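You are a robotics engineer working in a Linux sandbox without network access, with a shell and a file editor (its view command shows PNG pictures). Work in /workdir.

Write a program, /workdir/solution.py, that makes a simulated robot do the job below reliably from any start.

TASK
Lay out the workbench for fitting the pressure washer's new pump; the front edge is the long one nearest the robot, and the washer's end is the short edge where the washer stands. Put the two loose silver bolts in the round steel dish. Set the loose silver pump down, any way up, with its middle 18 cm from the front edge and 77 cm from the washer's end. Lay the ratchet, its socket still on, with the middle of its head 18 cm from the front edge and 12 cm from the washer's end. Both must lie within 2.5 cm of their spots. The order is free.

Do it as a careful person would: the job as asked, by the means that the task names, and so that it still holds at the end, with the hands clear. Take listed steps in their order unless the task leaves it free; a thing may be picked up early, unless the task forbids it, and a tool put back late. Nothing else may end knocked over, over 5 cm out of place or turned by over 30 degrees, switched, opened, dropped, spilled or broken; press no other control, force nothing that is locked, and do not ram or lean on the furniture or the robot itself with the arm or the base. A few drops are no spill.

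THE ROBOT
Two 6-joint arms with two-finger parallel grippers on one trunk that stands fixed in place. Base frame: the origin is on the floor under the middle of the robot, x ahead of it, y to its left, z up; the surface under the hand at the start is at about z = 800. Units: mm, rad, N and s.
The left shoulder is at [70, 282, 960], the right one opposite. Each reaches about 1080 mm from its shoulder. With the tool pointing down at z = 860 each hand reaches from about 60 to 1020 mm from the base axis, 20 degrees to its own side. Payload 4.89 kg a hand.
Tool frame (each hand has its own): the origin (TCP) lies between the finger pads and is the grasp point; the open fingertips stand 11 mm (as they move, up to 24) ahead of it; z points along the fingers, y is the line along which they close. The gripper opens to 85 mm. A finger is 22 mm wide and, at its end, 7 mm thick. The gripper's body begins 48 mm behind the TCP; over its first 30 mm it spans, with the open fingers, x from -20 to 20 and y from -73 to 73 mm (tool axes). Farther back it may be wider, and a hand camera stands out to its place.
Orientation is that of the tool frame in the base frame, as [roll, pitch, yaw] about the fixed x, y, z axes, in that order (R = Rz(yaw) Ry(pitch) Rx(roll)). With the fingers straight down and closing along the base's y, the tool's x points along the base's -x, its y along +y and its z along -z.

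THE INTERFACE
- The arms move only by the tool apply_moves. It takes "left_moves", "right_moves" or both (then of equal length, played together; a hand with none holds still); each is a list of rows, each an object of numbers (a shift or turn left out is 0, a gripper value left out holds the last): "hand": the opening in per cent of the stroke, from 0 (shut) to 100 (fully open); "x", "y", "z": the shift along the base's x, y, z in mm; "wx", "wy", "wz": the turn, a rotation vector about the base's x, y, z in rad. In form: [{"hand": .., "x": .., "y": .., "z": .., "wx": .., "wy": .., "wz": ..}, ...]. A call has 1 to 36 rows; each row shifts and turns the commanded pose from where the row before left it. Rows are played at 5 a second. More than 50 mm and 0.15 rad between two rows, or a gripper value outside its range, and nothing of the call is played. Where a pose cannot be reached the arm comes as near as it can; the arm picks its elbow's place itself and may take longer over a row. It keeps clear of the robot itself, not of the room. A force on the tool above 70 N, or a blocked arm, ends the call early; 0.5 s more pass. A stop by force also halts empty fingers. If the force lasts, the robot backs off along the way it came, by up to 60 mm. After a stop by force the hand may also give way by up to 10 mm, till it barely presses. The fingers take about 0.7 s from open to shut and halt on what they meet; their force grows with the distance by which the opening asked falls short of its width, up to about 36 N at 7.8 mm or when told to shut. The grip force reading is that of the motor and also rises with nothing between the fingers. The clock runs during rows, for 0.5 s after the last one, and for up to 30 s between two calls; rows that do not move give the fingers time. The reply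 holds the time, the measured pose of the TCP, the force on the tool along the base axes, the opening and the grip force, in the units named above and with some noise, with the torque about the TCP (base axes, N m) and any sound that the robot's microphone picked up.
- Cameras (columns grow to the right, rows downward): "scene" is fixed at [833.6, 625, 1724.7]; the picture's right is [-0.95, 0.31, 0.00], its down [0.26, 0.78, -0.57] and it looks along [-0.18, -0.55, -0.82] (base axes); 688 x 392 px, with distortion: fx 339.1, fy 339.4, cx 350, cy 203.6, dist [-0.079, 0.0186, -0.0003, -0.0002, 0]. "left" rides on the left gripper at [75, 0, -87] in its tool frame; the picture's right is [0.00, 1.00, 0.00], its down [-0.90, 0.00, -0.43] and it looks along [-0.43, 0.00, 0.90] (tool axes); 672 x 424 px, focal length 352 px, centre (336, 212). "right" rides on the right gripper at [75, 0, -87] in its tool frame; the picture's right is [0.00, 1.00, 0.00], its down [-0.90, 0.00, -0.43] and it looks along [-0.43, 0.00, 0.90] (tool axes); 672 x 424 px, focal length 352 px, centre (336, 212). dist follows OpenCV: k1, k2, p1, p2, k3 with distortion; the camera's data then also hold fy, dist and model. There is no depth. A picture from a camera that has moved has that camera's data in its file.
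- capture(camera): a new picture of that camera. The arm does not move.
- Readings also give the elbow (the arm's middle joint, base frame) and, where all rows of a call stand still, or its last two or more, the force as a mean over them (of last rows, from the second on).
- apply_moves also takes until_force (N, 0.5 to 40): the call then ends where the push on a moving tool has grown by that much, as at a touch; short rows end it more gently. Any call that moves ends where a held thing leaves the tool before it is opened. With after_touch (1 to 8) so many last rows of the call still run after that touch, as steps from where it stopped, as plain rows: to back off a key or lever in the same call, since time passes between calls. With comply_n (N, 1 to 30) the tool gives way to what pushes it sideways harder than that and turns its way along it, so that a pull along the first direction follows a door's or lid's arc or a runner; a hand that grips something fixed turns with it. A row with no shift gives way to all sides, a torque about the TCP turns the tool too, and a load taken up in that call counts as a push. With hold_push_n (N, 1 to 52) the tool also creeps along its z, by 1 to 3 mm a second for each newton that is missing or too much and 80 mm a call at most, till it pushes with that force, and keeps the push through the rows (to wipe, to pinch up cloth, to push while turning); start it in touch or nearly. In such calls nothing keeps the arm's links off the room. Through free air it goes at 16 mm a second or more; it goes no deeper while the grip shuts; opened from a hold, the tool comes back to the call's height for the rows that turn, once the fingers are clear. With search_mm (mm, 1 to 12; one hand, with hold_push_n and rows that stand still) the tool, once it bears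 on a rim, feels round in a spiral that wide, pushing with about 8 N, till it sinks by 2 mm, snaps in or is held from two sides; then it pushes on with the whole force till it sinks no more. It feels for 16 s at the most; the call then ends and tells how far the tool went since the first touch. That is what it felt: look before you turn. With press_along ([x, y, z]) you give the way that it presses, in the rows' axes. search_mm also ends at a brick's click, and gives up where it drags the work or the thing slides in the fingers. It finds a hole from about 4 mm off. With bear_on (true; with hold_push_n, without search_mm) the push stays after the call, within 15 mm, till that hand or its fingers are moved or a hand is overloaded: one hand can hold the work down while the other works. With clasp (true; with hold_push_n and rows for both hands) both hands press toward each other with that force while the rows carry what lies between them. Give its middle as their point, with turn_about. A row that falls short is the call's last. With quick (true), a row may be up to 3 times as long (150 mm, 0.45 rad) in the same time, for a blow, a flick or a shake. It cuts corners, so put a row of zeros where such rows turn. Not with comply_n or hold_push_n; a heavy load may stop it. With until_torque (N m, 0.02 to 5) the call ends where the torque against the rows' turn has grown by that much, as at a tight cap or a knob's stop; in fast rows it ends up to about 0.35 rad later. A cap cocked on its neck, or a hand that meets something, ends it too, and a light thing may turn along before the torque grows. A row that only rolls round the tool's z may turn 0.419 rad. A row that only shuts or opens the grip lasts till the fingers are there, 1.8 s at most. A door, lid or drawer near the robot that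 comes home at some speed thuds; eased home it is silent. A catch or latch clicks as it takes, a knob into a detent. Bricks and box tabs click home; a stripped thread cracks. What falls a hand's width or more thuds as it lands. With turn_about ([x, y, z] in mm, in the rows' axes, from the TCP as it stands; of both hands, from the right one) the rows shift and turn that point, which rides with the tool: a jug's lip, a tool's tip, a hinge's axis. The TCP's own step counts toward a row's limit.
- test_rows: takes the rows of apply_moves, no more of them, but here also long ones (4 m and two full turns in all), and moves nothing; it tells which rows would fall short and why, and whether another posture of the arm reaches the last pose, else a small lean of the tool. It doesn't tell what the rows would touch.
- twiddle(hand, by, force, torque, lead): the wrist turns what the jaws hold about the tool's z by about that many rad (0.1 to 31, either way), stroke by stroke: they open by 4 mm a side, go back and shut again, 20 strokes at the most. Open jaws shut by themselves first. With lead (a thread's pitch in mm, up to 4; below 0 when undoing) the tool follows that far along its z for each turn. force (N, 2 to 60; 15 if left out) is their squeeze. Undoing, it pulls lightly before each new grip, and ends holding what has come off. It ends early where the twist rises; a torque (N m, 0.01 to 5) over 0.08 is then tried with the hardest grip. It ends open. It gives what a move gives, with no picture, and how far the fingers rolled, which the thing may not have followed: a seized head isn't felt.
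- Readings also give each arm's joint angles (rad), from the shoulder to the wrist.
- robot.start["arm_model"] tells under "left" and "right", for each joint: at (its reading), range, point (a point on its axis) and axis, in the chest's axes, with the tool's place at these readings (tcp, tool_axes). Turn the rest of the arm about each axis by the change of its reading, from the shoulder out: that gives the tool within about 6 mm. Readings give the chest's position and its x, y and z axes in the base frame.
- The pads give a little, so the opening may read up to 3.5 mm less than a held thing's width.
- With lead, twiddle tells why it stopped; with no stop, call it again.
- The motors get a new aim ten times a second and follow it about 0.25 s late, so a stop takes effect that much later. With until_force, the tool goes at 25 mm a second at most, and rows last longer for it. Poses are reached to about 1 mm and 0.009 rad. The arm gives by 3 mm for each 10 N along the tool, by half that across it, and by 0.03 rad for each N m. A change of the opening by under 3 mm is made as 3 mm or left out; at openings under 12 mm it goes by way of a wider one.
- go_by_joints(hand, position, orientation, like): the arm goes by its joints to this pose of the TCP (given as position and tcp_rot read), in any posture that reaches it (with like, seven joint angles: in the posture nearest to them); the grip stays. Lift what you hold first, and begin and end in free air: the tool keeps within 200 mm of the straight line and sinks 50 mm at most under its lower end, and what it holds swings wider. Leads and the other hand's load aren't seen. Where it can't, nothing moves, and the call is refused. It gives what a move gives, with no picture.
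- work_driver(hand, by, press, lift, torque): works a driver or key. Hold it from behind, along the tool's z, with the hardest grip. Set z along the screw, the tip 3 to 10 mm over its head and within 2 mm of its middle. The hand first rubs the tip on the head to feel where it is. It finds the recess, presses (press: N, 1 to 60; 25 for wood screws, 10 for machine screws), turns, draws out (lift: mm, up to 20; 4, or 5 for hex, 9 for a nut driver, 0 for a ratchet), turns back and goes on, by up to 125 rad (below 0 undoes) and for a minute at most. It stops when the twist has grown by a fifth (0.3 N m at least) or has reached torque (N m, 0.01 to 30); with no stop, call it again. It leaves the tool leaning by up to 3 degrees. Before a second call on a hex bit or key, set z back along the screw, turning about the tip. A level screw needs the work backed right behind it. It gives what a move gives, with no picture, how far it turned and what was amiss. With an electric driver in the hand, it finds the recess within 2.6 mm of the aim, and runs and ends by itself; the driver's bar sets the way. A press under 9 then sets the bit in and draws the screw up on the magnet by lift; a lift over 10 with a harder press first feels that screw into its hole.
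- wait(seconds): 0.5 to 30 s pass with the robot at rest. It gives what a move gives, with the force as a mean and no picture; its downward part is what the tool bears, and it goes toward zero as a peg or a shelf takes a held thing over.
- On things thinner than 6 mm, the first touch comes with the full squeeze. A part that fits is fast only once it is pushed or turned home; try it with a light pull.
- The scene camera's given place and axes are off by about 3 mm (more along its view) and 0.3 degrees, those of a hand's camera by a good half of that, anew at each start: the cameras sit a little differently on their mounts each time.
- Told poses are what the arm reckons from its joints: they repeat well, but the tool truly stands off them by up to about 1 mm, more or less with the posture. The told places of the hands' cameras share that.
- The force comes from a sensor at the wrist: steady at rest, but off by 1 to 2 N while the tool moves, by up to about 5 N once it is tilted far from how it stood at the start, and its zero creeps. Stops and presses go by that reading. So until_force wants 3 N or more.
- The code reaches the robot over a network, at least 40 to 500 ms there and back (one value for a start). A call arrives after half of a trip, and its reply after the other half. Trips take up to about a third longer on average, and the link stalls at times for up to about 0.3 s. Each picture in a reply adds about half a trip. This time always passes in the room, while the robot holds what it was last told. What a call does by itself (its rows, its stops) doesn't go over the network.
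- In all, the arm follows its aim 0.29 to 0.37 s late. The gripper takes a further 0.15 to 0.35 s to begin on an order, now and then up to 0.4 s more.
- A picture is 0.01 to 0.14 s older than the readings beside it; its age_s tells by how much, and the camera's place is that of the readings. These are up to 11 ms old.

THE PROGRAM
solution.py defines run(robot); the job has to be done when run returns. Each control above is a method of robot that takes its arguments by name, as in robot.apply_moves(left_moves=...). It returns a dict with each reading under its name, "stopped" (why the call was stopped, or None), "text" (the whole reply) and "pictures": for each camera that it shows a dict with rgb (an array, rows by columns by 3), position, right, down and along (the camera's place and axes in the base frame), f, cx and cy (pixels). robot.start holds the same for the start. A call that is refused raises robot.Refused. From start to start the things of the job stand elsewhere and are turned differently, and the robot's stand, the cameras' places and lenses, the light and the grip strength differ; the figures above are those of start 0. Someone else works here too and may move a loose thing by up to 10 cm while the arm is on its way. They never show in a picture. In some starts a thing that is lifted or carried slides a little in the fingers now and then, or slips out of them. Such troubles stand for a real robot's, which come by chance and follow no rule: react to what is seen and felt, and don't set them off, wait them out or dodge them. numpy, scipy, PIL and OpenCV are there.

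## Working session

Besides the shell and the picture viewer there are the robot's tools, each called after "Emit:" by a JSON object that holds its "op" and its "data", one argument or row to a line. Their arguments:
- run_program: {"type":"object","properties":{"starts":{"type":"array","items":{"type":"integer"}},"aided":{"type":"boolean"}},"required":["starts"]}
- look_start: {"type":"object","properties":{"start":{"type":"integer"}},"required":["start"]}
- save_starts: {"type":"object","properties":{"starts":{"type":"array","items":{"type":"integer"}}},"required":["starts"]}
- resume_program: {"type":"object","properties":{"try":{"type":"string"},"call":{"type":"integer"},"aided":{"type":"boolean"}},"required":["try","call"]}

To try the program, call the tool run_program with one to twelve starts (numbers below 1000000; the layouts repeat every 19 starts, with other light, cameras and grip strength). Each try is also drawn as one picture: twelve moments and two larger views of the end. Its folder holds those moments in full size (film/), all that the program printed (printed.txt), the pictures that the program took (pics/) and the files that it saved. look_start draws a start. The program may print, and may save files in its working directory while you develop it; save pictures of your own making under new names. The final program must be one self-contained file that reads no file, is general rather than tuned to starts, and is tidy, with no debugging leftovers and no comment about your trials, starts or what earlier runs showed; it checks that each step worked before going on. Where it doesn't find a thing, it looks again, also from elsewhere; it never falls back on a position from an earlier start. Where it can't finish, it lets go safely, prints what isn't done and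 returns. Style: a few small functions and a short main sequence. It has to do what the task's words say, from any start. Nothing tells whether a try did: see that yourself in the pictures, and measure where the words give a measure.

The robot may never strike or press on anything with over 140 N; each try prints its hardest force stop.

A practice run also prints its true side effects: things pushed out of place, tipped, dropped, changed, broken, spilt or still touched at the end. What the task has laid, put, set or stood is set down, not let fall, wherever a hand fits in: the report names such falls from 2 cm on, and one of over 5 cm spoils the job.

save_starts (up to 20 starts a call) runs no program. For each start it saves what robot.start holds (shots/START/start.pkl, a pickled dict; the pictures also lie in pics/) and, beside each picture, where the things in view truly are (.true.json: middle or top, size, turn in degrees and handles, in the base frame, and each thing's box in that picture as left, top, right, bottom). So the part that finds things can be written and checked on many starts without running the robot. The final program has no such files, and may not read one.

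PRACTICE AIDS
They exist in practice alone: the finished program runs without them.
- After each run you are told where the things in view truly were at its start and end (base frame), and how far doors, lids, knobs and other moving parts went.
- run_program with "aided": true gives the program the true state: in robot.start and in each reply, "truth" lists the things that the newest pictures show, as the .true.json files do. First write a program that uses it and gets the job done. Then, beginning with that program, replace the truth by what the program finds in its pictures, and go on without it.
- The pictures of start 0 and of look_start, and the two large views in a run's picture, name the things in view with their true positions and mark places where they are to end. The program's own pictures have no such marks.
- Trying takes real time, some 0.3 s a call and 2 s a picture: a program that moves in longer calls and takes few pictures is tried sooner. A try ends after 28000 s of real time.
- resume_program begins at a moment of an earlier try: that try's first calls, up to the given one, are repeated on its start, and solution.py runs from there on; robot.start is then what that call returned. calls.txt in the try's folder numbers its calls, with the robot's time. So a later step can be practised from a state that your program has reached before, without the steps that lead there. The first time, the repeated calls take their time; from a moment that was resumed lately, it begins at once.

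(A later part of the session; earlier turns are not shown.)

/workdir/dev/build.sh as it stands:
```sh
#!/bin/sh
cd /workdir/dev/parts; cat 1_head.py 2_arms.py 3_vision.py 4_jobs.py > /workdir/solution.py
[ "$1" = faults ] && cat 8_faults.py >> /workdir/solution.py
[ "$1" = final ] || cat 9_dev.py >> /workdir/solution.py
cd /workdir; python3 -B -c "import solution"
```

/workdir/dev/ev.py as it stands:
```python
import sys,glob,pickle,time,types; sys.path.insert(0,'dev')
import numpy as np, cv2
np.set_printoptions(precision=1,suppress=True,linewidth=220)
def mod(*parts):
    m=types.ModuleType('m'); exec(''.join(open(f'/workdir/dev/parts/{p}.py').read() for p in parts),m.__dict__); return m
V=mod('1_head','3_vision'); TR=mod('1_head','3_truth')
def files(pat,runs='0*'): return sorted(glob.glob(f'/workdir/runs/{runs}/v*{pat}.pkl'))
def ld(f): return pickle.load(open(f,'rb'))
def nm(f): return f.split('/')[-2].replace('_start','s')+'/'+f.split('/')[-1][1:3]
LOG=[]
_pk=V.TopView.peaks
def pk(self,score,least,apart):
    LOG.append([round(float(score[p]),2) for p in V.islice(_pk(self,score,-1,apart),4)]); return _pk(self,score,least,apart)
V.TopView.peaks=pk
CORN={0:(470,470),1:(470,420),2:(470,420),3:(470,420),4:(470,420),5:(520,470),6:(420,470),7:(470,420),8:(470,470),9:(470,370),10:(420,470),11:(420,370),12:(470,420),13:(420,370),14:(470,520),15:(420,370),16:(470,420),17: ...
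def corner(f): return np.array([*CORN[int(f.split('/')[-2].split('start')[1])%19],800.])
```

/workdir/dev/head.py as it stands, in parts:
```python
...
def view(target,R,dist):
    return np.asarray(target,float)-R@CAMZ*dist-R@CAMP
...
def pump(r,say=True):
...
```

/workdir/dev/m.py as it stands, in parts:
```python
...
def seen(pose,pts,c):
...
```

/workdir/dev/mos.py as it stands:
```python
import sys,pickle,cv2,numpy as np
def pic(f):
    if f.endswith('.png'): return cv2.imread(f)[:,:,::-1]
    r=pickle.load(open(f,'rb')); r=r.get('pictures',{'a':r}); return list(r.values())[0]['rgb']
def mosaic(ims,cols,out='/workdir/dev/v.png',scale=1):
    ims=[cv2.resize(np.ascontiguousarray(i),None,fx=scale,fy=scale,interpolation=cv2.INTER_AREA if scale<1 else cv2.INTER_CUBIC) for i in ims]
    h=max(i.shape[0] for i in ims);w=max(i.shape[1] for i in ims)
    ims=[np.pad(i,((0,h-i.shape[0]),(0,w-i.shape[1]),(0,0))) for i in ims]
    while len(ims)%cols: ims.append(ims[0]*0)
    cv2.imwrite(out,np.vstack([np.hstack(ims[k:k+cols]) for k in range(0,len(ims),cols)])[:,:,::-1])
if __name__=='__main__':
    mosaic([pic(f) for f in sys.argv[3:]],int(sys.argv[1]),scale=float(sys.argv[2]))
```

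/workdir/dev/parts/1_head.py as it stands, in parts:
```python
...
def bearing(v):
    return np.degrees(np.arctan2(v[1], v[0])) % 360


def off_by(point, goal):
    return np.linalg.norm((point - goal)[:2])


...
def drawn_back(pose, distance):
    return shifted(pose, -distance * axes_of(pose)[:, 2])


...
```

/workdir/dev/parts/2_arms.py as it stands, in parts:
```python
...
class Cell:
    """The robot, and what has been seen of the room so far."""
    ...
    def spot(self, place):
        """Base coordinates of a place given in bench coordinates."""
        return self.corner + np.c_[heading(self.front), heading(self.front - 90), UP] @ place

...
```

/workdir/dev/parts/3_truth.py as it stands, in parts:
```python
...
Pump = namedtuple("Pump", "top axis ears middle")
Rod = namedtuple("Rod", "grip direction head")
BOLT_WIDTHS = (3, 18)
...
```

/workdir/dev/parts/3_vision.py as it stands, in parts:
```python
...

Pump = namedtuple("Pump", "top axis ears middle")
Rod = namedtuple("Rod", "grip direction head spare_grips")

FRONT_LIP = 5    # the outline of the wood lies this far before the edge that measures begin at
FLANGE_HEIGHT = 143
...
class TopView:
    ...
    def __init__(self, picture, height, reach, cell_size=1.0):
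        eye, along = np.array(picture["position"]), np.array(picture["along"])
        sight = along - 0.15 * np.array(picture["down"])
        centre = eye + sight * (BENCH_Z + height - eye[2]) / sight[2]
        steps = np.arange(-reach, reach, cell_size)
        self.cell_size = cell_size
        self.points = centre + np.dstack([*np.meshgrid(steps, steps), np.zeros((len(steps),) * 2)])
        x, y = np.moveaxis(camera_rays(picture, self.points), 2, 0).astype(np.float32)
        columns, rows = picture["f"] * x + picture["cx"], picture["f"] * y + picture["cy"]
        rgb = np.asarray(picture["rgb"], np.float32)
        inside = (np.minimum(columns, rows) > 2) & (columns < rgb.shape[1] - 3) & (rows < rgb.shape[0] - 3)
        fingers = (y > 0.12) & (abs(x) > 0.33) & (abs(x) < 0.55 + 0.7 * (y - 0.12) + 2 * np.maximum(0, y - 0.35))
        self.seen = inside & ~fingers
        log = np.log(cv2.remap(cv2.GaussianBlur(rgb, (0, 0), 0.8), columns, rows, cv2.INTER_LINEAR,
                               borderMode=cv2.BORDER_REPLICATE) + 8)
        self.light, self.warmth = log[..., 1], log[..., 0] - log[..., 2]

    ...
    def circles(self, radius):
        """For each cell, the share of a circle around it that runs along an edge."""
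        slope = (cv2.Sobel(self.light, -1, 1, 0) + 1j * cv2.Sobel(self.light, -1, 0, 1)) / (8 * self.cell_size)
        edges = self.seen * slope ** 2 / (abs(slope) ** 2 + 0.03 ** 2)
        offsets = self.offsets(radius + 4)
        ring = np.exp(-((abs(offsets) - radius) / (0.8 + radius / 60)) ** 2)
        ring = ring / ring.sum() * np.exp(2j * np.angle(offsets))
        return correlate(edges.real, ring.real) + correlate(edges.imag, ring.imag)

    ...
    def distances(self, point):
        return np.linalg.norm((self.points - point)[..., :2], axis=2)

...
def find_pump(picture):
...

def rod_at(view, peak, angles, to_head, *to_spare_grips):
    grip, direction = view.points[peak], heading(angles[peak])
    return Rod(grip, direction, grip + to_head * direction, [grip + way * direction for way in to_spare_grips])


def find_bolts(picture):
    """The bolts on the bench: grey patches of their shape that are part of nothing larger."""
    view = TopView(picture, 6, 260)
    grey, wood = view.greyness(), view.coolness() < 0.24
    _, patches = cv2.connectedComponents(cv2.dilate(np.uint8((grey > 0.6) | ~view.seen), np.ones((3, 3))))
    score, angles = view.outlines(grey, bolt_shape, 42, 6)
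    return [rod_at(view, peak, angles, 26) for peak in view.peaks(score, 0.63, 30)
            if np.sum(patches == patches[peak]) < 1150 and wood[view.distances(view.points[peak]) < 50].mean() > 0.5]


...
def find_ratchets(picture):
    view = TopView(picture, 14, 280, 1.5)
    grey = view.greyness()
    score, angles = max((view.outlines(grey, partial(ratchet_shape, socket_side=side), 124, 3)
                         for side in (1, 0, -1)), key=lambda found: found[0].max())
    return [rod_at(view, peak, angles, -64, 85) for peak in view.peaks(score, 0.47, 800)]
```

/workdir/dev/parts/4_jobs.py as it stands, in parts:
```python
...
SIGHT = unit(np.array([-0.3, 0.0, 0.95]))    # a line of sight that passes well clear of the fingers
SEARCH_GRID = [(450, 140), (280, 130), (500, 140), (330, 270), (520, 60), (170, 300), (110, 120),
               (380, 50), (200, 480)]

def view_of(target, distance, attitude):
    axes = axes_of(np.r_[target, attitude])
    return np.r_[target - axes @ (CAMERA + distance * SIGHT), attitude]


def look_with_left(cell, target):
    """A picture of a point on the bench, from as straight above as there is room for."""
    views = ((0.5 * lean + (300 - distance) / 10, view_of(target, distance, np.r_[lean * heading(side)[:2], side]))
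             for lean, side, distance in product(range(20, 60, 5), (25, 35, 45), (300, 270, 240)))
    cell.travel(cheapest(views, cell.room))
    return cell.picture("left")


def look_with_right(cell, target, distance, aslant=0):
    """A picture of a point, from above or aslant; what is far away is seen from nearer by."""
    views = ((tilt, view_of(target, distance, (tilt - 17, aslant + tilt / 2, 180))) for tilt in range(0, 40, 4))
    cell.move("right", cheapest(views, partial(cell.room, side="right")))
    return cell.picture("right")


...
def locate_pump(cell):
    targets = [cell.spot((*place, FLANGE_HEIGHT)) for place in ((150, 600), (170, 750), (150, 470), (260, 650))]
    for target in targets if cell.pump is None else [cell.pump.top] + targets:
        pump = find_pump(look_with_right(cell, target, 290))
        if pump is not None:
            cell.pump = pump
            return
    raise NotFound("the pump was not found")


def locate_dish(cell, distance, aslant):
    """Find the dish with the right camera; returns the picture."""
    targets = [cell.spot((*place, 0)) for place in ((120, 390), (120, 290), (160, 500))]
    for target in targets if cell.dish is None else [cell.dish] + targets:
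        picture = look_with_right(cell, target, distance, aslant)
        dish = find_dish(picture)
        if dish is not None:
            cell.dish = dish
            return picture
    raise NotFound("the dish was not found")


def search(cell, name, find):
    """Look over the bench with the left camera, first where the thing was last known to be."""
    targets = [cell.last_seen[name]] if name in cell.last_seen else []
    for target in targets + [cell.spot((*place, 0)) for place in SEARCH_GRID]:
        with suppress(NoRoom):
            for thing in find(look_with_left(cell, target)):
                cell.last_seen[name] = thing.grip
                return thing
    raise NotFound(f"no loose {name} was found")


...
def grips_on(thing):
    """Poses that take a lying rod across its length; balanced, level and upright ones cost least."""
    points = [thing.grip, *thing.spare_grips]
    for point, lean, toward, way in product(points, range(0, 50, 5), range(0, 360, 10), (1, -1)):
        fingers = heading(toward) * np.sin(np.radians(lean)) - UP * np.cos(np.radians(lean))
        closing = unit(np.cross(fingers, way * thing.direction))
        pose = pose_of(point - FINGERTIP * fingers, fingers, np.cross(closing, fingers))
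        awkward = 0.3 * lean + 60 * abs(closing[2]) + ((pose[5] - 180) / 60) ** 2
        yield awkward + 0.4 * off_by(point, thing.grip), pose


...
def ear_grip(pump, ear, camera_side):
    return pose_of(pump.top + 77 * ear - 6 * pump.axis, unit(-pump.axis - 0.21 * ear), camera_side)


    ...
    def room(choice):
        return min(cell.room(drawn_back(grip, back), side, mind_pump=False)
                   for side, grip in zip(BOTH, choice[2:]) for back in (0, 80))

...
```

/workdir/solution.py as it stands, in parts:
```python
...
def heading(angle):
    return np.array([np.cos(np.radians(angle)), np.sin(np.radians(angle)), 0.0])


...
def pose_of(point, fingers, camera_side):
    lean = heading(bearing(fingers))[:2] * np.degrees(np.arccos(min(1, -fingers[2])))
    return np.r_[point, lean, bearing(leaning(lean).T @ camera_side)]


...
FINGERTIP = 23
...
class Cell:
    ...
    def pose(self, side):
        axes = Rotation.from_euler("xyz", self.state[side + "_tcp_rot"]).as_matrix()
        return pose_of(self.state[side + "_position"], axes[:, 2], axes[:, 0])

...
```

Emit:
{"op": "run_program", "data": {
  "starts": [3,12,14,5,0,6],
  "aided": true
}}

```text
start 3: the program ran to its end; ended at 717 s after 202 calls; force stops 0; side effects: none; picture: runs/018_start3/film.png
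truly, at the start (base frame, mm): pump bolt middle [845.0, 288.0, 806.0], turned -138.0 degrees; steel parts dish middle [563.0, 87.0, 821.0], turned -110.0 degrees; pump bolt middle [932.0, 318.0, 806.0], turned 30.0 degrees; new pump middle [602.0, -185.0, 869.0], turned -86.0 degrees; workbench top [883.0, -323.0, 800.0], turned -90.0 degrees; ratchet middle [990.0, 274.0, 813.0], turned -126.0 degrees; new pump drive sleeve middle [606.0, -176.0, 921.0], turned to 35.0 degrees (shut 0.0, open 360.0); new pump inlet nut middle [514.0, -223.0, 820.0], turned to 18.8 degrees (shut 0.0, open 360.0); hose coupler middle [943.0, 246.0, 1169.0], turned -135.0 degrees; socket middle [928.0, 220.0, 817.0], turned -126.0 degrees; right washer wheel middle [885.0, -13.0, 953.0], turned to 0.0 degrees (shut 0.0, open 360.0)
truly, at the end (base frame, mm): pump bolt middle [582.0, 90.0, 820.0], turned -137.0 degrees; steel parts dish middle [563.0, 87.0, 821.0], turned -110.0 degrees; pump bolt middle [548.0, 65.0, 820.0], turned 33.0 degrees; new pump middle [653.0, -342.0, 868.0], turned -83.0 degrees; workbench top [883.0, -323.0, 800.0], turned -90.0 degrees; ratchet middle [990.0, 274.0, 813.0], turned -126.0 degrees; new pump drive sleeve middle [662.0, -329.0, 919.0], turned to 35.0 degrees (shut 0.0, open 360.0); hose coupler middle [943.0, 246.0, 1169.0], turned -135.0 degrees; new pump inlet nut middle [561.0, -386.0, 832.0], turned to 30.9 degrees (shut 0.0, open 360.0); socket middle [928.0, 220.0, 817.0], turned -126.0 degrees; right washer wheel middle [885.0, -13.0, 953.0], turned to 0.0 degrees (shut 0.0, open 360.0); extension bar middle [752.0, -550.0, 807.0], turned 2.0 degrees; fuel tank middle [1020.0, 128.0, 1192.0], slid to -0.0 (shut 0.0, open 0.0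); spanner middle [600.0, -600.0, 804.0], turned -90.0 degrees; old pump inlet nut middle [1016.0, 153.0, 876.0], turned to -0.0 degrees (shut 0.0, open 360.0); socket middle [865.0, -320.0, 813.0], turned -115.0 degrees
truly, parts that move: new pump drive sleeve turns from 0 (shut) to 360 (open) degrees: 35 at the start, 35 to 35 on the way, 35 at the end; new pump inlet nut turns from 0 (shut) to 360 (open) degrees: 18.8 at the start, 18.8 to 30.9 on the way, 30.9 at the end; right washer wheel turns from 0 (shut) to 360 (open) degrees: 0 at the start, 0 to 0 on the way, 0 at the end; fuel tank slides from 0 (shut) to 0 (open) mm: -0 at the start, -0 to -0 on the way, -0 at the end; old pump inlet nut turns from 0 (shut) to 360 (open) degrees: -0 at the start, -0 to -0 on the way, -0 at the end; new pump soap barb slides from 0 (shut) to 0 (open) mm: 0 at the start, 0 to 0 on the way, 0 at the end; left engine lug slides from 0 (shut) to 0 (open) mm: 0 at the start, 0 to 0 on the way, 0 at the end; old pump soap barb slides from 0 (shut) to 0 (open) mm: -0 at the start, -0 to -0 on the way, -0 at the end
layout 3 {'spare': True}
lay_ratchet: it is no longer under the hand
lay_ratchet: it is no longer under the hand
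lay_ratchet: it is no longer under the hand
lay_ratchet: it is no longer under the hand
lay_ratchet: it is no longer under the hand
lay_ratchet: it is no longer under the hand
lay_ratchet: it is no longer under the hand
lay_ratchet: it is no longer under the hand
lay_ratchet: it is no longer under the hand
lay_ratchet: it is no longer under the hand
lay_ratchet: it is no longer under the hand
lay_ratchet: it is no longer under the hand
lay_ratchet: it is no longer under the hand
lay_ratchet: it is no longer under the hand
Not done: the ratchet on its spot

start 12: the program ran to its end; ended at 398 s after 156 calls; force stops 0; side effects: none; picture: runs/018_start12/film.png
truly, at the start (base frame, mm): pump bolt middle [845.0, 287.0, 806.0], turned -138.0 degrees; steel parts dish middle [632.0, -7.0, 821.0], turned -86.0 degrees; pump bolt middle [932.0, 317.0, 806.0], turned 30.0 degrees; new pump middle [671.0, -206.0, 869.0], turned -86.0 degrees; workbench top [882.0, -324.0, 800.0], turned -90.0 degrees; ratchet middle [990.0, 274.0, 813.0], turned -126.0 degrees; new pump drive sleeve middle [675.0, -197.0, 921.0], turned to 35.0 degrees (shut 0.0, open 360.0); new pump soap barb middle [639.0, -129.0, 855.0], slid to 0.0 (shut 0.0, open 0.0); new pump inlet nut middle [583.0, -244.0, 820.0], turned to 18.7 degrees (shut 0.0, open 360.0); hose coupler middle [943.0, 246.0, 1169.0], turned -135.0 degrees; socket middle [928.0, 219.0, 817.0], turned -126.0 degrees; right washer wheel middle [885.0, -14.0, 953.0], turned to 0.0 degrees (shut 0.0, open 360.0); fuel tank middle [1020.0, 128.0, 1192.0], slid to -0.0 (shut 0.0, open 0.0); old pump inlet nut middle [1016.0, 153.0, 876.0], turned to -0.0 degrees (shut 0.0, open 360.0)
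truly, at the end (base frame, mm): pump bolt middle [652.0, -10.0, 820.0], turned -136.0 degrees; steel parts dish middle [632.0, -7.0, 821.0], turned -86.0 degrees; pump bolt middle [620.0, -35.0, 820.0], turned 33.0 degrees; new pump middle [649.0, -354.0, 868.0], turned -106.0 degrees; workbench top [882.0, -324.0, 800.0], turned -90.0 degrees; ratchet middle [714.0, 335.0, 813.0], turned -154.0 degrees; new pump drive sleeve middle [663.0, -346.0, 919.0], turned to 35.0 degrees (shut 0.0, open 360.0); ratchet reverse lever middle [665.0, 296.0, 817.0], turned to -25.0 degrees (shut -25.0, open 25.0); socket middle [633.0, 316.0, 817.0], turned -154.0 degrees; hose coupler middle [943.0, 246.0, 1169.0], turned -135.0 degrees; new pump inlet nut middle [548.0, -359.0, 832.0], turned to 30.9 degrees (shut 0.0, open 360.0); right washer wheel middle [885.0, -14.0, 953.0], turned to 0.0 degrees (shut 0.0, open 360.0); fuel tank middle [1020.0, 128.0, 1192.0], slid to -0.0 (shut 0.0, open 0.0); extension bar middle [752.0, -550.0, 807.0], turned 2.0 degrees; spanner middle [600.0, -600.0, 804.0], turned -90.0 degrees; old pump inlet nut middle [1016.0, 153.0, 876.0], turned to -0.0 degrees (shut 0.0, open 360.0)
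truly, parts that move: new pump drive sleeve turns from 0 (shut) to 360 (open) degrees: 35 at the start, 35 to 35 on the way, 35 at the end; new pump soap barb slides from 0 (shut) to 0 (open) mm: 0 at the start, 0 to 0 on the way, 0 at the end; new pump inlet nut turns from 0 (shut) to 360 (open) degrees: 18.7 at the start, 18.7 to 31.1 on the way, 30.9 at the end; right washer wheel turns from 0 (shut) to 360 (open) degrees: 0 at the start, 0 to 0 on the way, 0 at the end; fuel tank slides from 0 (shut) to 0 (open) mm: -0 at the start, -0 to -0 on the way, -0 at the end; old pump inlet nut turns from 0 (shut) to 360 (open) degrees: -0 at the start, -0 to -0 on the way, -0 at the end; engine switch turns from 0 (shut) to 90 (open) degrees: 0 at the start, 0 to 0 on the way, 0 at the end; ratchet reverse lever turns from -25 (shut) to 25 (open) degrees: -25 at the start, -25 to -25 on the way, -25 at the end
layout 12 {'pump': (70, 0, -20)}
let_go: the right hand fell short of a pose
The workbench is laid out.

start 14: the program ran to its end; ended at 505 s after 184 calls; force stops 0; side effects: none; picture: runs/018_start14/film.png
truly, at the start (base frame, mm): pump bolt middle [845.0, 387.0, 806.0], turned -138.0 degrees; steel parts dish middle [623.0, 130.0, 821.0], turned 99.0 degrees; pump bolt middle [932.0, 417.0, 806.0], turned 30.0 degrees; new pump middle [595.0, -106.0, 869.0], turned -86.0 degrees; workbench top [882.0, -224.0, 800.0], turned -90.0 degrees; ratchet middle [990.0, 374.0, 813.0], turned -126.0 degrees; new pump drive sleeve middle [599.0, -97.0, 921.0], turned to 35.0 degrees (shut 0.0, open 360.0); new pump inlet nut middle [507.0, -144.0, 820.0], turned to 18.8 degrees (shut 0.0, open 360.0); socket middle [865.0, -220.0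, 813.0], turned -115.0 degrees; socket middle [869.0, -256.0, 813.0], turned -95.0 degrees; socket middle [865.0, -292.0, 813.0], turned -75.0 degrees; extension bar middle [752.0, -450.0, 807.0], turned 2.0 degrees; spanner middle [600.0, -500.0, 804.0], turned -90.0 degrees; socket middle [869.0, -328.0, 813.0], turned -55.0 degrees; right washer wheel middle [885.0, 86.0, 953.0], turned to 0.0 degrees (shut 0.0, open 360.0); hose coupler middle [943.0, 346.0, 1169.0], turned -135.0 degrees
truly, at the end (base frame, mm): pump bolt middle [643.0, 130.0, 820.0], turned -136.0 degrees; steel parts dish middle [623.0, 130.0, 821.0], turned 99.0 degrees; pump bolt middle [608.0, 106.0, 820.0], turned 33.0 degrees; new pump middle [653.0, -246.0, 868.0], turned -49.0 degrees; workbench top [882.0, -224.0, 800.0], turned -90.0 degrees; ratchet middle [714.0, 435.0, 813.0], turned -154.0 degrees; new pump drive sleeve middle [654.0, -230.0, 919.0], turned to 35.0 degrees (shut 0.0, open 360.0); ratchet reverse lever middle [666.0, 396.0, 817.0], turned to -25.0 degrees (shut -25.0, open 25.0); socket middle [633.0, 416.0, 817.0], turned -154.0 degrees; hose coupler middle [943.0, 346.0, 1169.0], turned -135.0 degrees; new pump inlet nut middle [601.0, -334.0, 832.0], turned to 30.9 degrees (shut 0.0, open 360.0); right washer wheel middle [885.0, 86.0, 953.0], turned to 0.0 degrees (shut 0.0, open 360.0); fuel tank middle [1020.0, 228.0, 1192.0], slid to -0.0 (shut 0.0, open 0.0); extension bar middle [752.0, -450.0, 807.0], turned 2.0 degrees; spanner middle [600.0, -500.0, 804.0], turned -90.0 degrees; old pump inlet nut middle [1016.0, 253.0, 876.0], turned to -0.0 degrees (shut 0.0, open 360.0)
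truly, parts that move: new pump drive sleeve turns from 0 (shut) to 360 (open) degrees: 35 at the start, 35 to 35 on the way, 35 at the end; new pump inlet nut turns from 0 (shut) to 360 (open) degrees: 18.8 at the start, 18.8 to 31 on the way, 30.9 at the end; right washer wheel turns from 0 (shut) to 360 (open) degrees: 0 at the start, 0 to 0 on the way, 0 at the end; fuel tank slides from 0 (shut) to 0 (open) mm: -0 at the start, -0 to -0 on the way, -0 at the end; new pump soap barb slides from 0 (shut) to 0 (open) mm: 0 at the start, 0 to 0 on the way, 0 at the end; old pump inlet nut turns from 0 (shut) to 360 (open) degrees: -0 at the start, -0 to -0 on the way, -0 at the end; left washer wheel turns from 0 (shut) to 360 (open) degrees: 0 at the start, 0 to 0 on the way, 0 at the end; ratchet reverse lever turns from -25 (shut) to 25 (open) degrees: -25 at the start, -25 to -25 on the way, -25 at the end
layout 14 {'pump': (0, -80, 35)}
The workbench is laid out.

start 5: the program ran to its end; ended at 377 s after 156 calls; force stops 0; side effects: none; picture: runs/018_start5/film.png
truly, at the start (base frame, mm): pump bolt middle [895.0, 337.0, 806.0], turned -138.0 degrees; steel parts dish middle [582.0, 152.0, 821.0], turned -105.0 degrees; pump bolt middle [982.0, 367.0, 806.0], turned 30.0 degrees; new pump middle [652.0, -97.0, 869.0], turned -86.0 degrees; workbench top [932.0, -274.0, 800.0], turned -90.0 degrees; ratchet middle [1040.0, 324.0, 813.0], turned -126.0 degrees; new pump drive sleeve middle [656.0, -88.0, 921.0], turned to 35.0 degrees (shut 0.0, open 360.0); new pump inlet nut middle [564.0, -135.0, 820.0], turned to 18.8 degrees (shut 0.0, open 360.0); hose coupler middle [993.0, 296.0, 1169.0], turned -135.0 degrees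; new pump soap barb middle [620.0, -20.0, 855.0], slid to 0.0 (shut 0.0, open 0.0); socket middle [978.0, 269.0, 817.0], turned -126.0 degrees; right washer wheel middle [935.0, 36.0, 953.0], turned to 0.0 degrees (shut 0.0, open 360.0); fuel tank middle [1070.0, 178.0, 1192.0], slid to -0.0 (shut 0.0, open 0.0)
truly, at the end (base frame, mm): pump bolt middle [603.0, 158.0, 820.0], turned -136.0 degrees; steel parts dish middle [582.0, 152.0, 821.0], turned -105.0 degrees; pump bolt middle [571.0, 133.0, 820.0], turned 33.0 degrees; new pump middle [704.0, -302.0, 868.0], turned -74.0 degrees; workbench top [932.0, -274.0, 800.0], turned -90.0 degrees; ratchet middle [770.0, 387.0, 813.0], turned -154.0 degrees; new pump drive sleeve middle [711.0, -288.0, 919.0], turned to 35.0 degrees (shut 0.0, open 360.0); ratchet reverse lever middle [722.0, 348.0, 817.0], turned to -25.0 degrees (shut -25.0, open 25.0); socket middle [690.0, 367.0, 817.0], turned -154.0 degrees; hose coupler middle [993.0, 296.0, 1169.0], turned -135.0 degrees; new pump inlet nut middle [620.0, -361.0, 832.0], turned to 18.8 degrees (shut 0.0, open 360.0); right washer wheel middle [935.0, 36.0, 953.0], turned to 0.0 degrees (shut 0.0, open 360.0); fuel tank middle [1070.0, 178.0, 1192.0], slid to -0.0 (shut 0.0, open 0.0); extension bar middle [802.0, -500.0, 807.0], turned 2.0 degrees; spanner middle [650.0, -550.0, 804.0], turned -90.0 degrees; socket middle [915.0, -342.0, 813.0], turned -75.0 degrees
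truly, parts that move: new pump drive sleeve turns from 0 (shut) to 360 (open) degrees: 35 at the start, 35 to 35 on the way, 35 at the end; new pump inlet nut turns from 0 (shut) to 360 (open) degrees: 18.8 at the start, 18.8 to 18.8 on the way, 18.8 at the end; new pump soap barb slides from 0 (shut) to 0 (open) mm: 0 at the start, 0 to 0 on the way, 0 at the end; right washer wheel turns from 0 (shut) to 360 (open) degrees: 0 at the start, 0 to 0 on the way, 0 at the end; fuel tank slides from 0 (shut) to 0 (open) mm: -0 at the start, -0 to -0 on the way, -0 at the end; left washer wheel turns from 0 (shut) to 360 (open) degrees: 0 at the start, 0 to 0 on the way, 0 at the end; choke lever turns from -25 (shut) to 25 (open) degrees: 25 at the start, 25 to 25 on the way, 25 at the end; fuel valve turns from -25 (shut) to 25 (open) degrees: -25 at the start, -25 to -25 on the way, -25 at the end
layout 5 {'pump': (85, -30, 10)}
The workbench is laid out.

start 0: the program ran to its end; ended at 384 s after 147 calls; force stops 0; side effects: none; picture: runs/018_start0/film.png
truly, at the start (base frame, mm): pump bolt middle [845.0, 337.0, 806.0], turned -138.0 degrees; steel parts dish middle [615.0, 124.0, 821.0], turned 89.0 degrees; pump bolt middle [932.0, 367.0, 806.0], turned 30.0 degrees; new pump middle [560.0, -65.0, 868.0], turned -83.0 degrees; workbench top [882.0, -274.0, 800.0], turned -90.0 degrees; ratchet middle [990.0, 324.0, 813.0], turned -126.0 degrees; new pump drive sleeve middle [569.0, -52.0, 919.0], turned to 35.0 degrees (shut 0.0, open 360.0); new pump inlet nut middle [468.0, -108.0, 832.0], turned to 16.7 degrees (shut 0.0, open 360.0); new pump soap barb middle [525.0, 11.0, 852.0], slid to 0.0 (shut 0.0, open 0.0); hose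 coupler middle [943.0, 296.0, 1169.0], turned -135.0 degrees
truly, at the end (base frame, mm): pump bolt middle [635.0, 127.0, 820.0], turned -135.0 degrees; steel parts dish middle [615.0, 124.0, 821.0], turned 89.0 degrees; pump bolt middle [602.0, 102.0, 820.0], turned 33.0 degrees; new pump middle [648.0, -302.0, 869.0], turned -86.0 degrees; workbench top [882.0, -274.0, 800.0], turned -90.0 degrees; ratchet middle [711.0, 393.0, 813.0], turned -150.0 degrees; new pump drive sleeve middle [652.0, -293.0, 921.0], turned to 35.0 degrees (shut 0.0, open 360.0); ratchet reverse lever middle [666.0, 350.0, 817.0], turned to -25.0 degrees (shut -25.0, open 25.0); socket middle [632.0, 368.0, 817.0], turned -150.0 degrees; hose coupler middle [943.0, 296.0, 1169.0], turned -135.0 degrees; new pump inlet nut middle [560.0, -340.0, 820.0], turned to 17.1 degrees (shut 0.0, open 360.0); right washer wheel middle [885.0, 36.0, 953.0], turned to 0.0 degrees (shut 0.0, open 360.0); extension bar middle [752.0, -500.0, 807.0], turned 2.0 degrees; fuel tank middle [1020.0, 178.0, 1192.0], slid to -0.0 (shut 0.0, open 0.0); spanner middle [600.0, -550.0, 804.0], turned -90.0 degrees; old pump inlet nut middle [1016.0, 203.0, 876.0], turned to -0.0 degrees (shut 0.0, open 360.0)
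truly, parts that move: new pump drive sleeve turns from 0 (shut) to 360 (open) degrees: 35 at the start, 35 to 35 on the way, 35 at the end; new pump inlet nut turns from 0 (shut) to 360 (open) degrees: 16.7 at the start, 16.7 to 17.1 on the way, 17.1 at the end; new pump soap barb slides from 0 (shut) to 0 (open) mm: 0 at the start, 0 to 0 on the way, 0 at the end; right washer wheel turns from 0 (shut) to 360 (open) degrees: 0 at the start, 0 to 0 on the way, 0 at the end; fuel tank slides from 0 (shut) to 0 (open) mm: -0 at the start, -0 to -0 on the way, -0 at the end; old pump inlet nut turns from 0 (shut) to 360 (open) degrees: -0 at the start, -0 to -0 on the way, -0 at the end; ratchet reverse lever turns from -25 (shut) to 25 (open) degrees: -25 at the start, -25 to -25 on the way, -25 at the end; left washer wheel turns from 0 (shut) to 360 (open) degrees: 0 at the start, 0 to 0 on the way, 0 at the end
layout 0 {'ratchet': (0, 90, 30)}
relay room 65.76914217804584 1
The workbench is laid out.

start 6: the program ran to its end; ended at 480 s after 200 calls; force stops 0; side effects: none; picture: runs/018_start6/film.png
truly, at the start (base frame, mm): pump bolt middle [795.0, 338.0, 806.0], turned -138.0 degrees; steel parts dish middle [506.0, 124.0, 821.0], turned -13.0 degrees; pump bolt middle [882.0, 368.0, 806.0], turned 30.0 degrees; new pump middle [536.0, -69.0, 869.0], turned -86.0 degrees; workbench top [833.0, -273.0, 800.0], turned -90.0 degrees; ratchet middle [940.0, 324.0, 813.0], turned -126.0 degrees; new pump drive sleeve middle [540.0, -60.0, 921.0], turned to 35.0 degrees (shut 0.0, open 360.0); new pump inlet nut middle [448.0, -107.0, 820.0], turned to 18.7 degrees (shut 0.0, open 360.0); hose coupler middle [893.0, 296.0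, 1169.0], turned -135.0 degrees; right washer wheel middle [835.0, 37.0, 953.0], turned to 0.0 degrees (shut 0.0, open 360.0); socket middle [878.0, 270.0, 817.0], turned -126.0 degrees; socket middle [815.0, -270.0, 813.0], turned -115.0 degrees
truly, at the end (base frame, mm): steel parts dish middle [506.0, 124.0, 821.0], turned -13.0 degrees; pump bolt middle [499.0, 100.0, 820.0], turned 34.0 degrees; new pump middle [612.0, -300.0, 868.0], turned -133.0 degrees; workbench top [833.0, -273.0, 800.0], turned -90.0 degrees; ratchet middle [664.0, 394.0, 813.0], turned -151.0 degrees; new pump drive sleeve middle [628.0, -299.0, 919.0], turned to 35.0 degrees (shut 0.0, open 360.0); ratchet reverse lever middle [618.0, 352.0, 817.0], turned to -25.0 degrees (shut -25.0, open 25.0); socket middle [585.0, 370.0, 817.0], turned -151.0 degrees; hose coupler middle [893.0, 296.0, 1169.0], turned -135.0 degrees; new pump inlet nut middle [519.0, -258.0, 832.0], turned to 31.0 degrees (shut 0.0, open 360.0); right washer wheel middle [835.0, 37.0, 953.0], turned to 0.0 degrees (shut 0.0, open 360.0); fuel tank middle [970.0, 178.0, 1192.0], slid to -0.0 (shut 0.0, open 0.0); extension bar middle [702.0, -500.0, 807.0], turned 2.0 degrees; spanner middle [550.0, -550.0, 804.0], turned -90.0 degrees; socket middle [815.0, -342.0, 813.0], turned -75.0 degrees; socket middle [815.0, -270.0, 813.0], turned -115.0 degrees
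truly, parts that move: new pump drive sleeve turns from 0 (shut) to 360 (open) degrees: 35 at the start, 35 to 35 on the way, 35 at the end; new pump inlet nut turns from 0 (shut) to 360 (open) degrees: 18.7 at the start, 18.7 to 32.2 on the way, 31 at the end; right washer wheel turns from 0 (shut) to 360 (open) degrees: 0 at the start, 0 to 0 on the way, 0 at the end; fuel tank slides from 0 (shut) to 0 (open) mm: -0 at the start, -0 to -0 on the way, -0 at the end; new pump soap barb slides from 0 (shut) to 0 (open) mm: 0 at the start, 0 to 0 on the way, 0 at the end; left washer wheel turns from 0 (shut) to 360 (open) degrees: 0 at the start, 0 to 0 on the way, 0 at the end; choke lever turns from -25 (shut) to 25 (open) degrees: 25 at the start, 25 to 25 on the way, 25 at the end; ratchet reverse lever turns from -25 (shut) to 25 (open) degrees: -25 at the start, -25 to -25 on the way, -25 at the end
layout 6 {'pump': (-20, -60, -45), 'ratchet': (-60, -40, -20)}
relay room 9.501582290435948 0.6
lay_pump: the hand has no room there
lay_pump: the hand has no room there
lay_pump: the hand has no room there
lay_pump: the hand has no room there
lay_pump: the hand has no room there
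lay_pump: the hand has no room there
lay_pump: the hand has no room there
lay_pump: the hand has no room there
lay_pump: the hand has no room there
lay_pump: the hand has no room there
lay_pump: the hand has no room there
lay_pump: the hand has no room there
lay_pump: the hand has no room there
Not done: the pump on its spot
```

```bash
cd /workdir; cat > dev/p.py <<'E'
from ev import *
M=mod('1_head','2_arms','3_vision','4_jobs')
class R: start={}
f=files('locate_pump','018_start6')[-1]; p=ld(f); pump=M.find_pump(p)
c=M.Cell(R); c.corner=p['corner']; c.front=p['front']; c.pump=pump
print(pump, M.off_by(pump.middle,c.spot(M.PUMP_SPOT)),[round(M.bearing(e)) for e in pump.ears])
for side in M.BOTH:
    for e in pump.ears:
        for s in (1,-1):
            g=M.ear_grip(pump,e,s*e); print(side,round(M.bearing(e)),s,g,[round(c.room(M.drawn_back(g,b),side,mind_pump=False)) for b in (0,80)])
E
python3 dev/p.py; python3 dev/mos.py 2 1 $(ls runs/018_start3/*hover* | sed -n 3p) $(ls runs/018_start6/*locate_pump* | tail -1)
```

```text
Pump(top=array([ 634.3, -298.6,  941.4]), axis=array([ 0.3, -0. ,  1. ]), ears=[array([ 0.7, -0.7, -0.2]), array([ 0.1,  1. , -0. ]), array([-1. , -0.2,  0.2])], middle=array([ 615. , -298.2,  867.9])) 16.581478922886088 [315, 83, 189]
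left 315 1 [ 686.1 -352.2  921.3  -23.1    8.7  314.7] [-390, -485]
left 315 -1 [ 686.1 -352.2  921.3  -23.1    8.7  134.7] [-390, -485]
left 83 1 [ 642.6 -222.2  933.4  -16.   -11.6   84. ] [25, -33]
left 83 -1 [ 642.6 -222.2  933.4  -16.   -11.6  264. ] [25, -33]
left 189 1 [ 559.2 -310.8  954.8   -3.     2.1  188.8] [-28, -91]
left 189 -1 [ 559.2 -310.8  954.8   -3.     2.1    8.8] [-28, -91]
right 315 1 [ 686.1 -352.2  921.3  -23.1    8.7  314.7] [112, 110]
right 315 -1 [ 686.1 -352.2  921.3  -23.1    8.7  134.7] [173, 198]
right 83 1 [ 642.6 -222.2  933.4  -16.   -11.6   84. ] [165, 144]
right 83 -1 [ 642.6 -222.2  933.4  -16.   -11.6  264. ] [165, 172]
right 189 1 [ 559.2 -310.8  954.8   -3.     2.1  188.8] [215, 294]
right 189 -1 [ 559.2 -310.8  954.8   -3.     2.1    8.8] [19, 20]
```

View /workdir/dev/v.png

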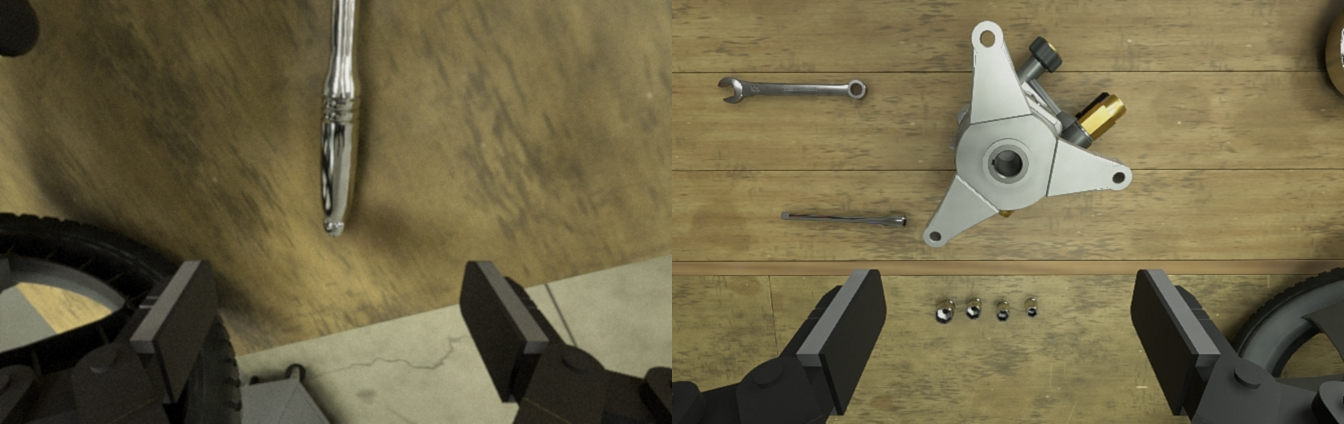

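```bash
cd /workdir; python3 - <<'E'
def sub(p,a,b):
    s=open(p).read(); assert s.count(a)==1,(p,a); open(p,'w').write(s.replace(a,b))
V='dev/parts/3_vision.py'; J='dev/parts/4_jobs.py'
sub(V,'"grip direction head spare_grips"','"grip direction head"')
sub(V,'''def rod_at(view, peak, angles, to_head, *to_spare_grips):
    grip, direction = view.points[peak], heading(angles[peak])
    return Rod(grip, direction, grip + to_head * direction, [grip + way * direction for way in to_spare_grips])''','''def rod_at(view, peak, angles, to_head):
    grip, direction = view.points[peak], heading(angles[peak])
    return Rod(grip, direction, grip + to_head * direction)''')
sub(V,'rod_at(view, peak, angles, -64, 85)','rod_at(view, peak, angles, -64)')
sub(J,'''    """Poses that take a lying rod across its length; balanced, level and upright ones cost least."""
    points = [thing.grip, *thing.spare_grips]
    for point, lean, toward, way in product(points, range(0, 50, 5), range(0, 360, 10), (1, -1)):''','''    """Poses that take a lying rod across its length; level and upright ones cost least."""
    for lean, toward, way in product(range(0, 50, 5), range(0, 360, 10), (1, -1)):''')
sub(J,'''        pose = pose_of(point - FINGERTIP * fingers, fingers, np.cross(closing, fingers))
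        awkward = 0.3 * lean + 60 * abs(closing[2]) + ((pose[5] - 180) / 60) ** 2
        yield awkward + 0.4 * off_by(point, thing.grip), pose''','''        pose = pose_of(thing.grip - FINGERTIP * fingers, fingers, np.cross(closing, fingers))
        yield 0.3 * lean + 60 * abs(closing[2]) + ((pose[5] - 180) / 60) ** 2, pose''')
E
dev/build.sh final; wc -l solution.py; awk 'length>110{print FILENAME": "FNR": "length}' solution.py; python3 -m pyflakes solution.py 2>&1 | head; python3 - <<'E'
import ast,re
s=open('/workdir/solution.py').read(); t=ast.parse(s)
names=set()
for n in ast.walk(t):
    if isinstance(n,(ast.FunctionDef,ast.ClassDef)): names.add(n.name)
    if isinstance(n,ast.Name) and isinstance(n.ctx,ast.Store): names.add(n.id)
    if isinstance(n,ast.alias): names.add(n.asname or n.name)
print([n for n in names if len(re.findall(r'\b'+n+r'\b',s))<2])
E
```

```text
763 solution.py
solution.py: 259: 113
solution.py: 281: 111
solution.py: 437: 117
solution.py: 473: 115
solution.py: 481: 112
solution.py: 505: 112
python3.13: No module named pyflakes
['run']
```

```bash
cd /workdir; python3 - <<'E'
def sub(p,a,b):
    s=open(p).read(); assert s.count(a)==1,(p,a); open(p,'w').write(s.replace(a,b))
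V='dev/parts/3_vision.py'; J='dev/parts/4_jobs.py'; A='dev/parts/2_arms.py'
sub(V,'''        fingers = (y > 0.12) & (abs(x) > 0.33) & (abs(x) < 0.55 + 0.7 * (y - 0.12) + 2 * np.maximum(0, y - 0.35))
        self.seen = inside & ~fingers
''','''        finger_outline = 0.55 + 0.7 * (y - 0.12) + 2 * np.maximum(0, y - 0.35)
        self.seen = inside & ~((y > 0.12) & (abs(x) > 0.33) & (abs(x) < finger_outline))
''')
sub(V,'''        slope = (cv2.Sobel(self.light, -1, 1, 0) + 1j * cv2.Sobel(self.light, -1, 0, 1)) / (8 * self.cell_size)
''','''        sobel = partial(cv2.Sobel, self.light, -1)
        slope = (sobel(1, 0) + 1j * sobel(0, 1)) / (8 * self.cell_size)
''')
sub(V,'''            if np.sum(patches == patches[peak]) < 1150 and wood[view.distances(view.points[peak]) < 50].mean() > 0.5]''',
'''            if np.sum(patches == patches[peak]) < 1150
            and wood[view.distances(view.points[peak]) < 50].mean() > 0.5]''')
sub(J,'''    views = ((0.5 * lean + (300 - distance) / 10, view_of(target, distance, np.r_[lean * heading(side)[:2], side]))
''','''    views = ((lean / 2 - distance / 10, view_of(target, distance, np.r_[lean * heading(side)[:2], side]))
''')
sub(J,'''    views = ((tilt, view_of(target, distance, (tilt - 17, aslant + tilt / 2, 180))) for tilt in range(0, 40, 4))
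''','''    views = ((tilt, view_of(target, distance, (tilt - 17, aslant + tilt / 2, 180)))
             for tilt in range(0, 40, 4))
''')
sub(J,'''    targets = [cell.spot((*place, FLANGE_HEIGHT)) for place in ((150, 600), (170, 750), (150, 470), (260, 650))]
''','''    targets = [cell.spot((*place, FLANGE_HEIGHT)) for place in PUMP_VIEWS]
''')
sub(J,'''for place in ((120, 390), (120, 290), (160, 500))]''','''for place in DISH_VIEWS]''')
sub(J,'''SEARCH_GRID = [(450, 140), (280, 130), (500, 140), (330, 270), (520, 60), (170, 300), (110, 120),
               (380, 50), (200, 480)]''','''# Places on the bench that are looked at, one after the other, till a thing is seen.
PUMP_VIEWS = [(150, 600), (170, 750), (150, 470), (260, 650)]
DISH_VIEWS = [(120, 390), (120, 290), (160, 500)]
ROD_VIEWS = [(450, 140), (280, 130), (500, 140), (330, 270), (520, 60), (170, 300), (110, 120),
             (380, 50), (200, 480)]''')
sub(J,'for place in SEARCH_GRID]','for place in ROD_VIEWS]')
sub(V,'''Pump = namedtuple("Pump", "top axis ears middle")
Rod = namedtuple("Rod", "grip direction head")
''','''Pump = namedtuple("Pump", "top axis ears middle")
Rod = namedtuple("Rod", "grip direction head")    # a bolt or the ratchet
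''')
E
dev/build.sh final; awk 'length>110{print FILENAME": "FNR": "length}' solution.py; grep -n "#" solution.py | grep -v -- "-----" | cut -c1-170; cp solution.py dev/final_a.py
```

```text
101:# The washer stands across the bench's corner. Its outline, as boxes (low and high corner)
102:# in the axes: along its axle, out of its front, up; from the bench's corner.
104:    [(-41, -760, 0), (15, -448, 306)], [(422, -760, 0), (478, -448, 306)],       # wheels
105:    [(10, -700, 195), (430, -505, 600)], [(165, -700, 50), (300, -548, 195)],    # engine, pump
106:    [(10, -520, 195), (55, -450, 600)], [(380, -520, 195), (425, -450, 600)],    # handle
107:    [(60, -520, 335), (400, -435, 600)], [(195, -475, 300), (245, -425, 440)],   # hose
109:# Balls (x, y, z, radius) that cover the fingers, the gripper, its camera and the wrist.
230:Rod = namedtuple("Rod", "grip direction head")    # a bolt or the ratchet
232:FRONT_LIP = 5    # the outline of the wood lies this far before the edge that measures begin at
463:SIGHT = unit(np.array([-0.3, 0.0, 0.95]))    # a line of sight that passes well clear of the fingers
464:# Places on the bench that are looked at, one after the other, till a thing is seen.
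653:# Each one looks first. It returns true if all is as it should be; else it does one step.
661:    swing = 11 * take_pump(cell)    # once lifted, it swings a little to hang under the hands
766:        for _ in range(2):    # the second round checks that all still holds, and mends what doesn't
```

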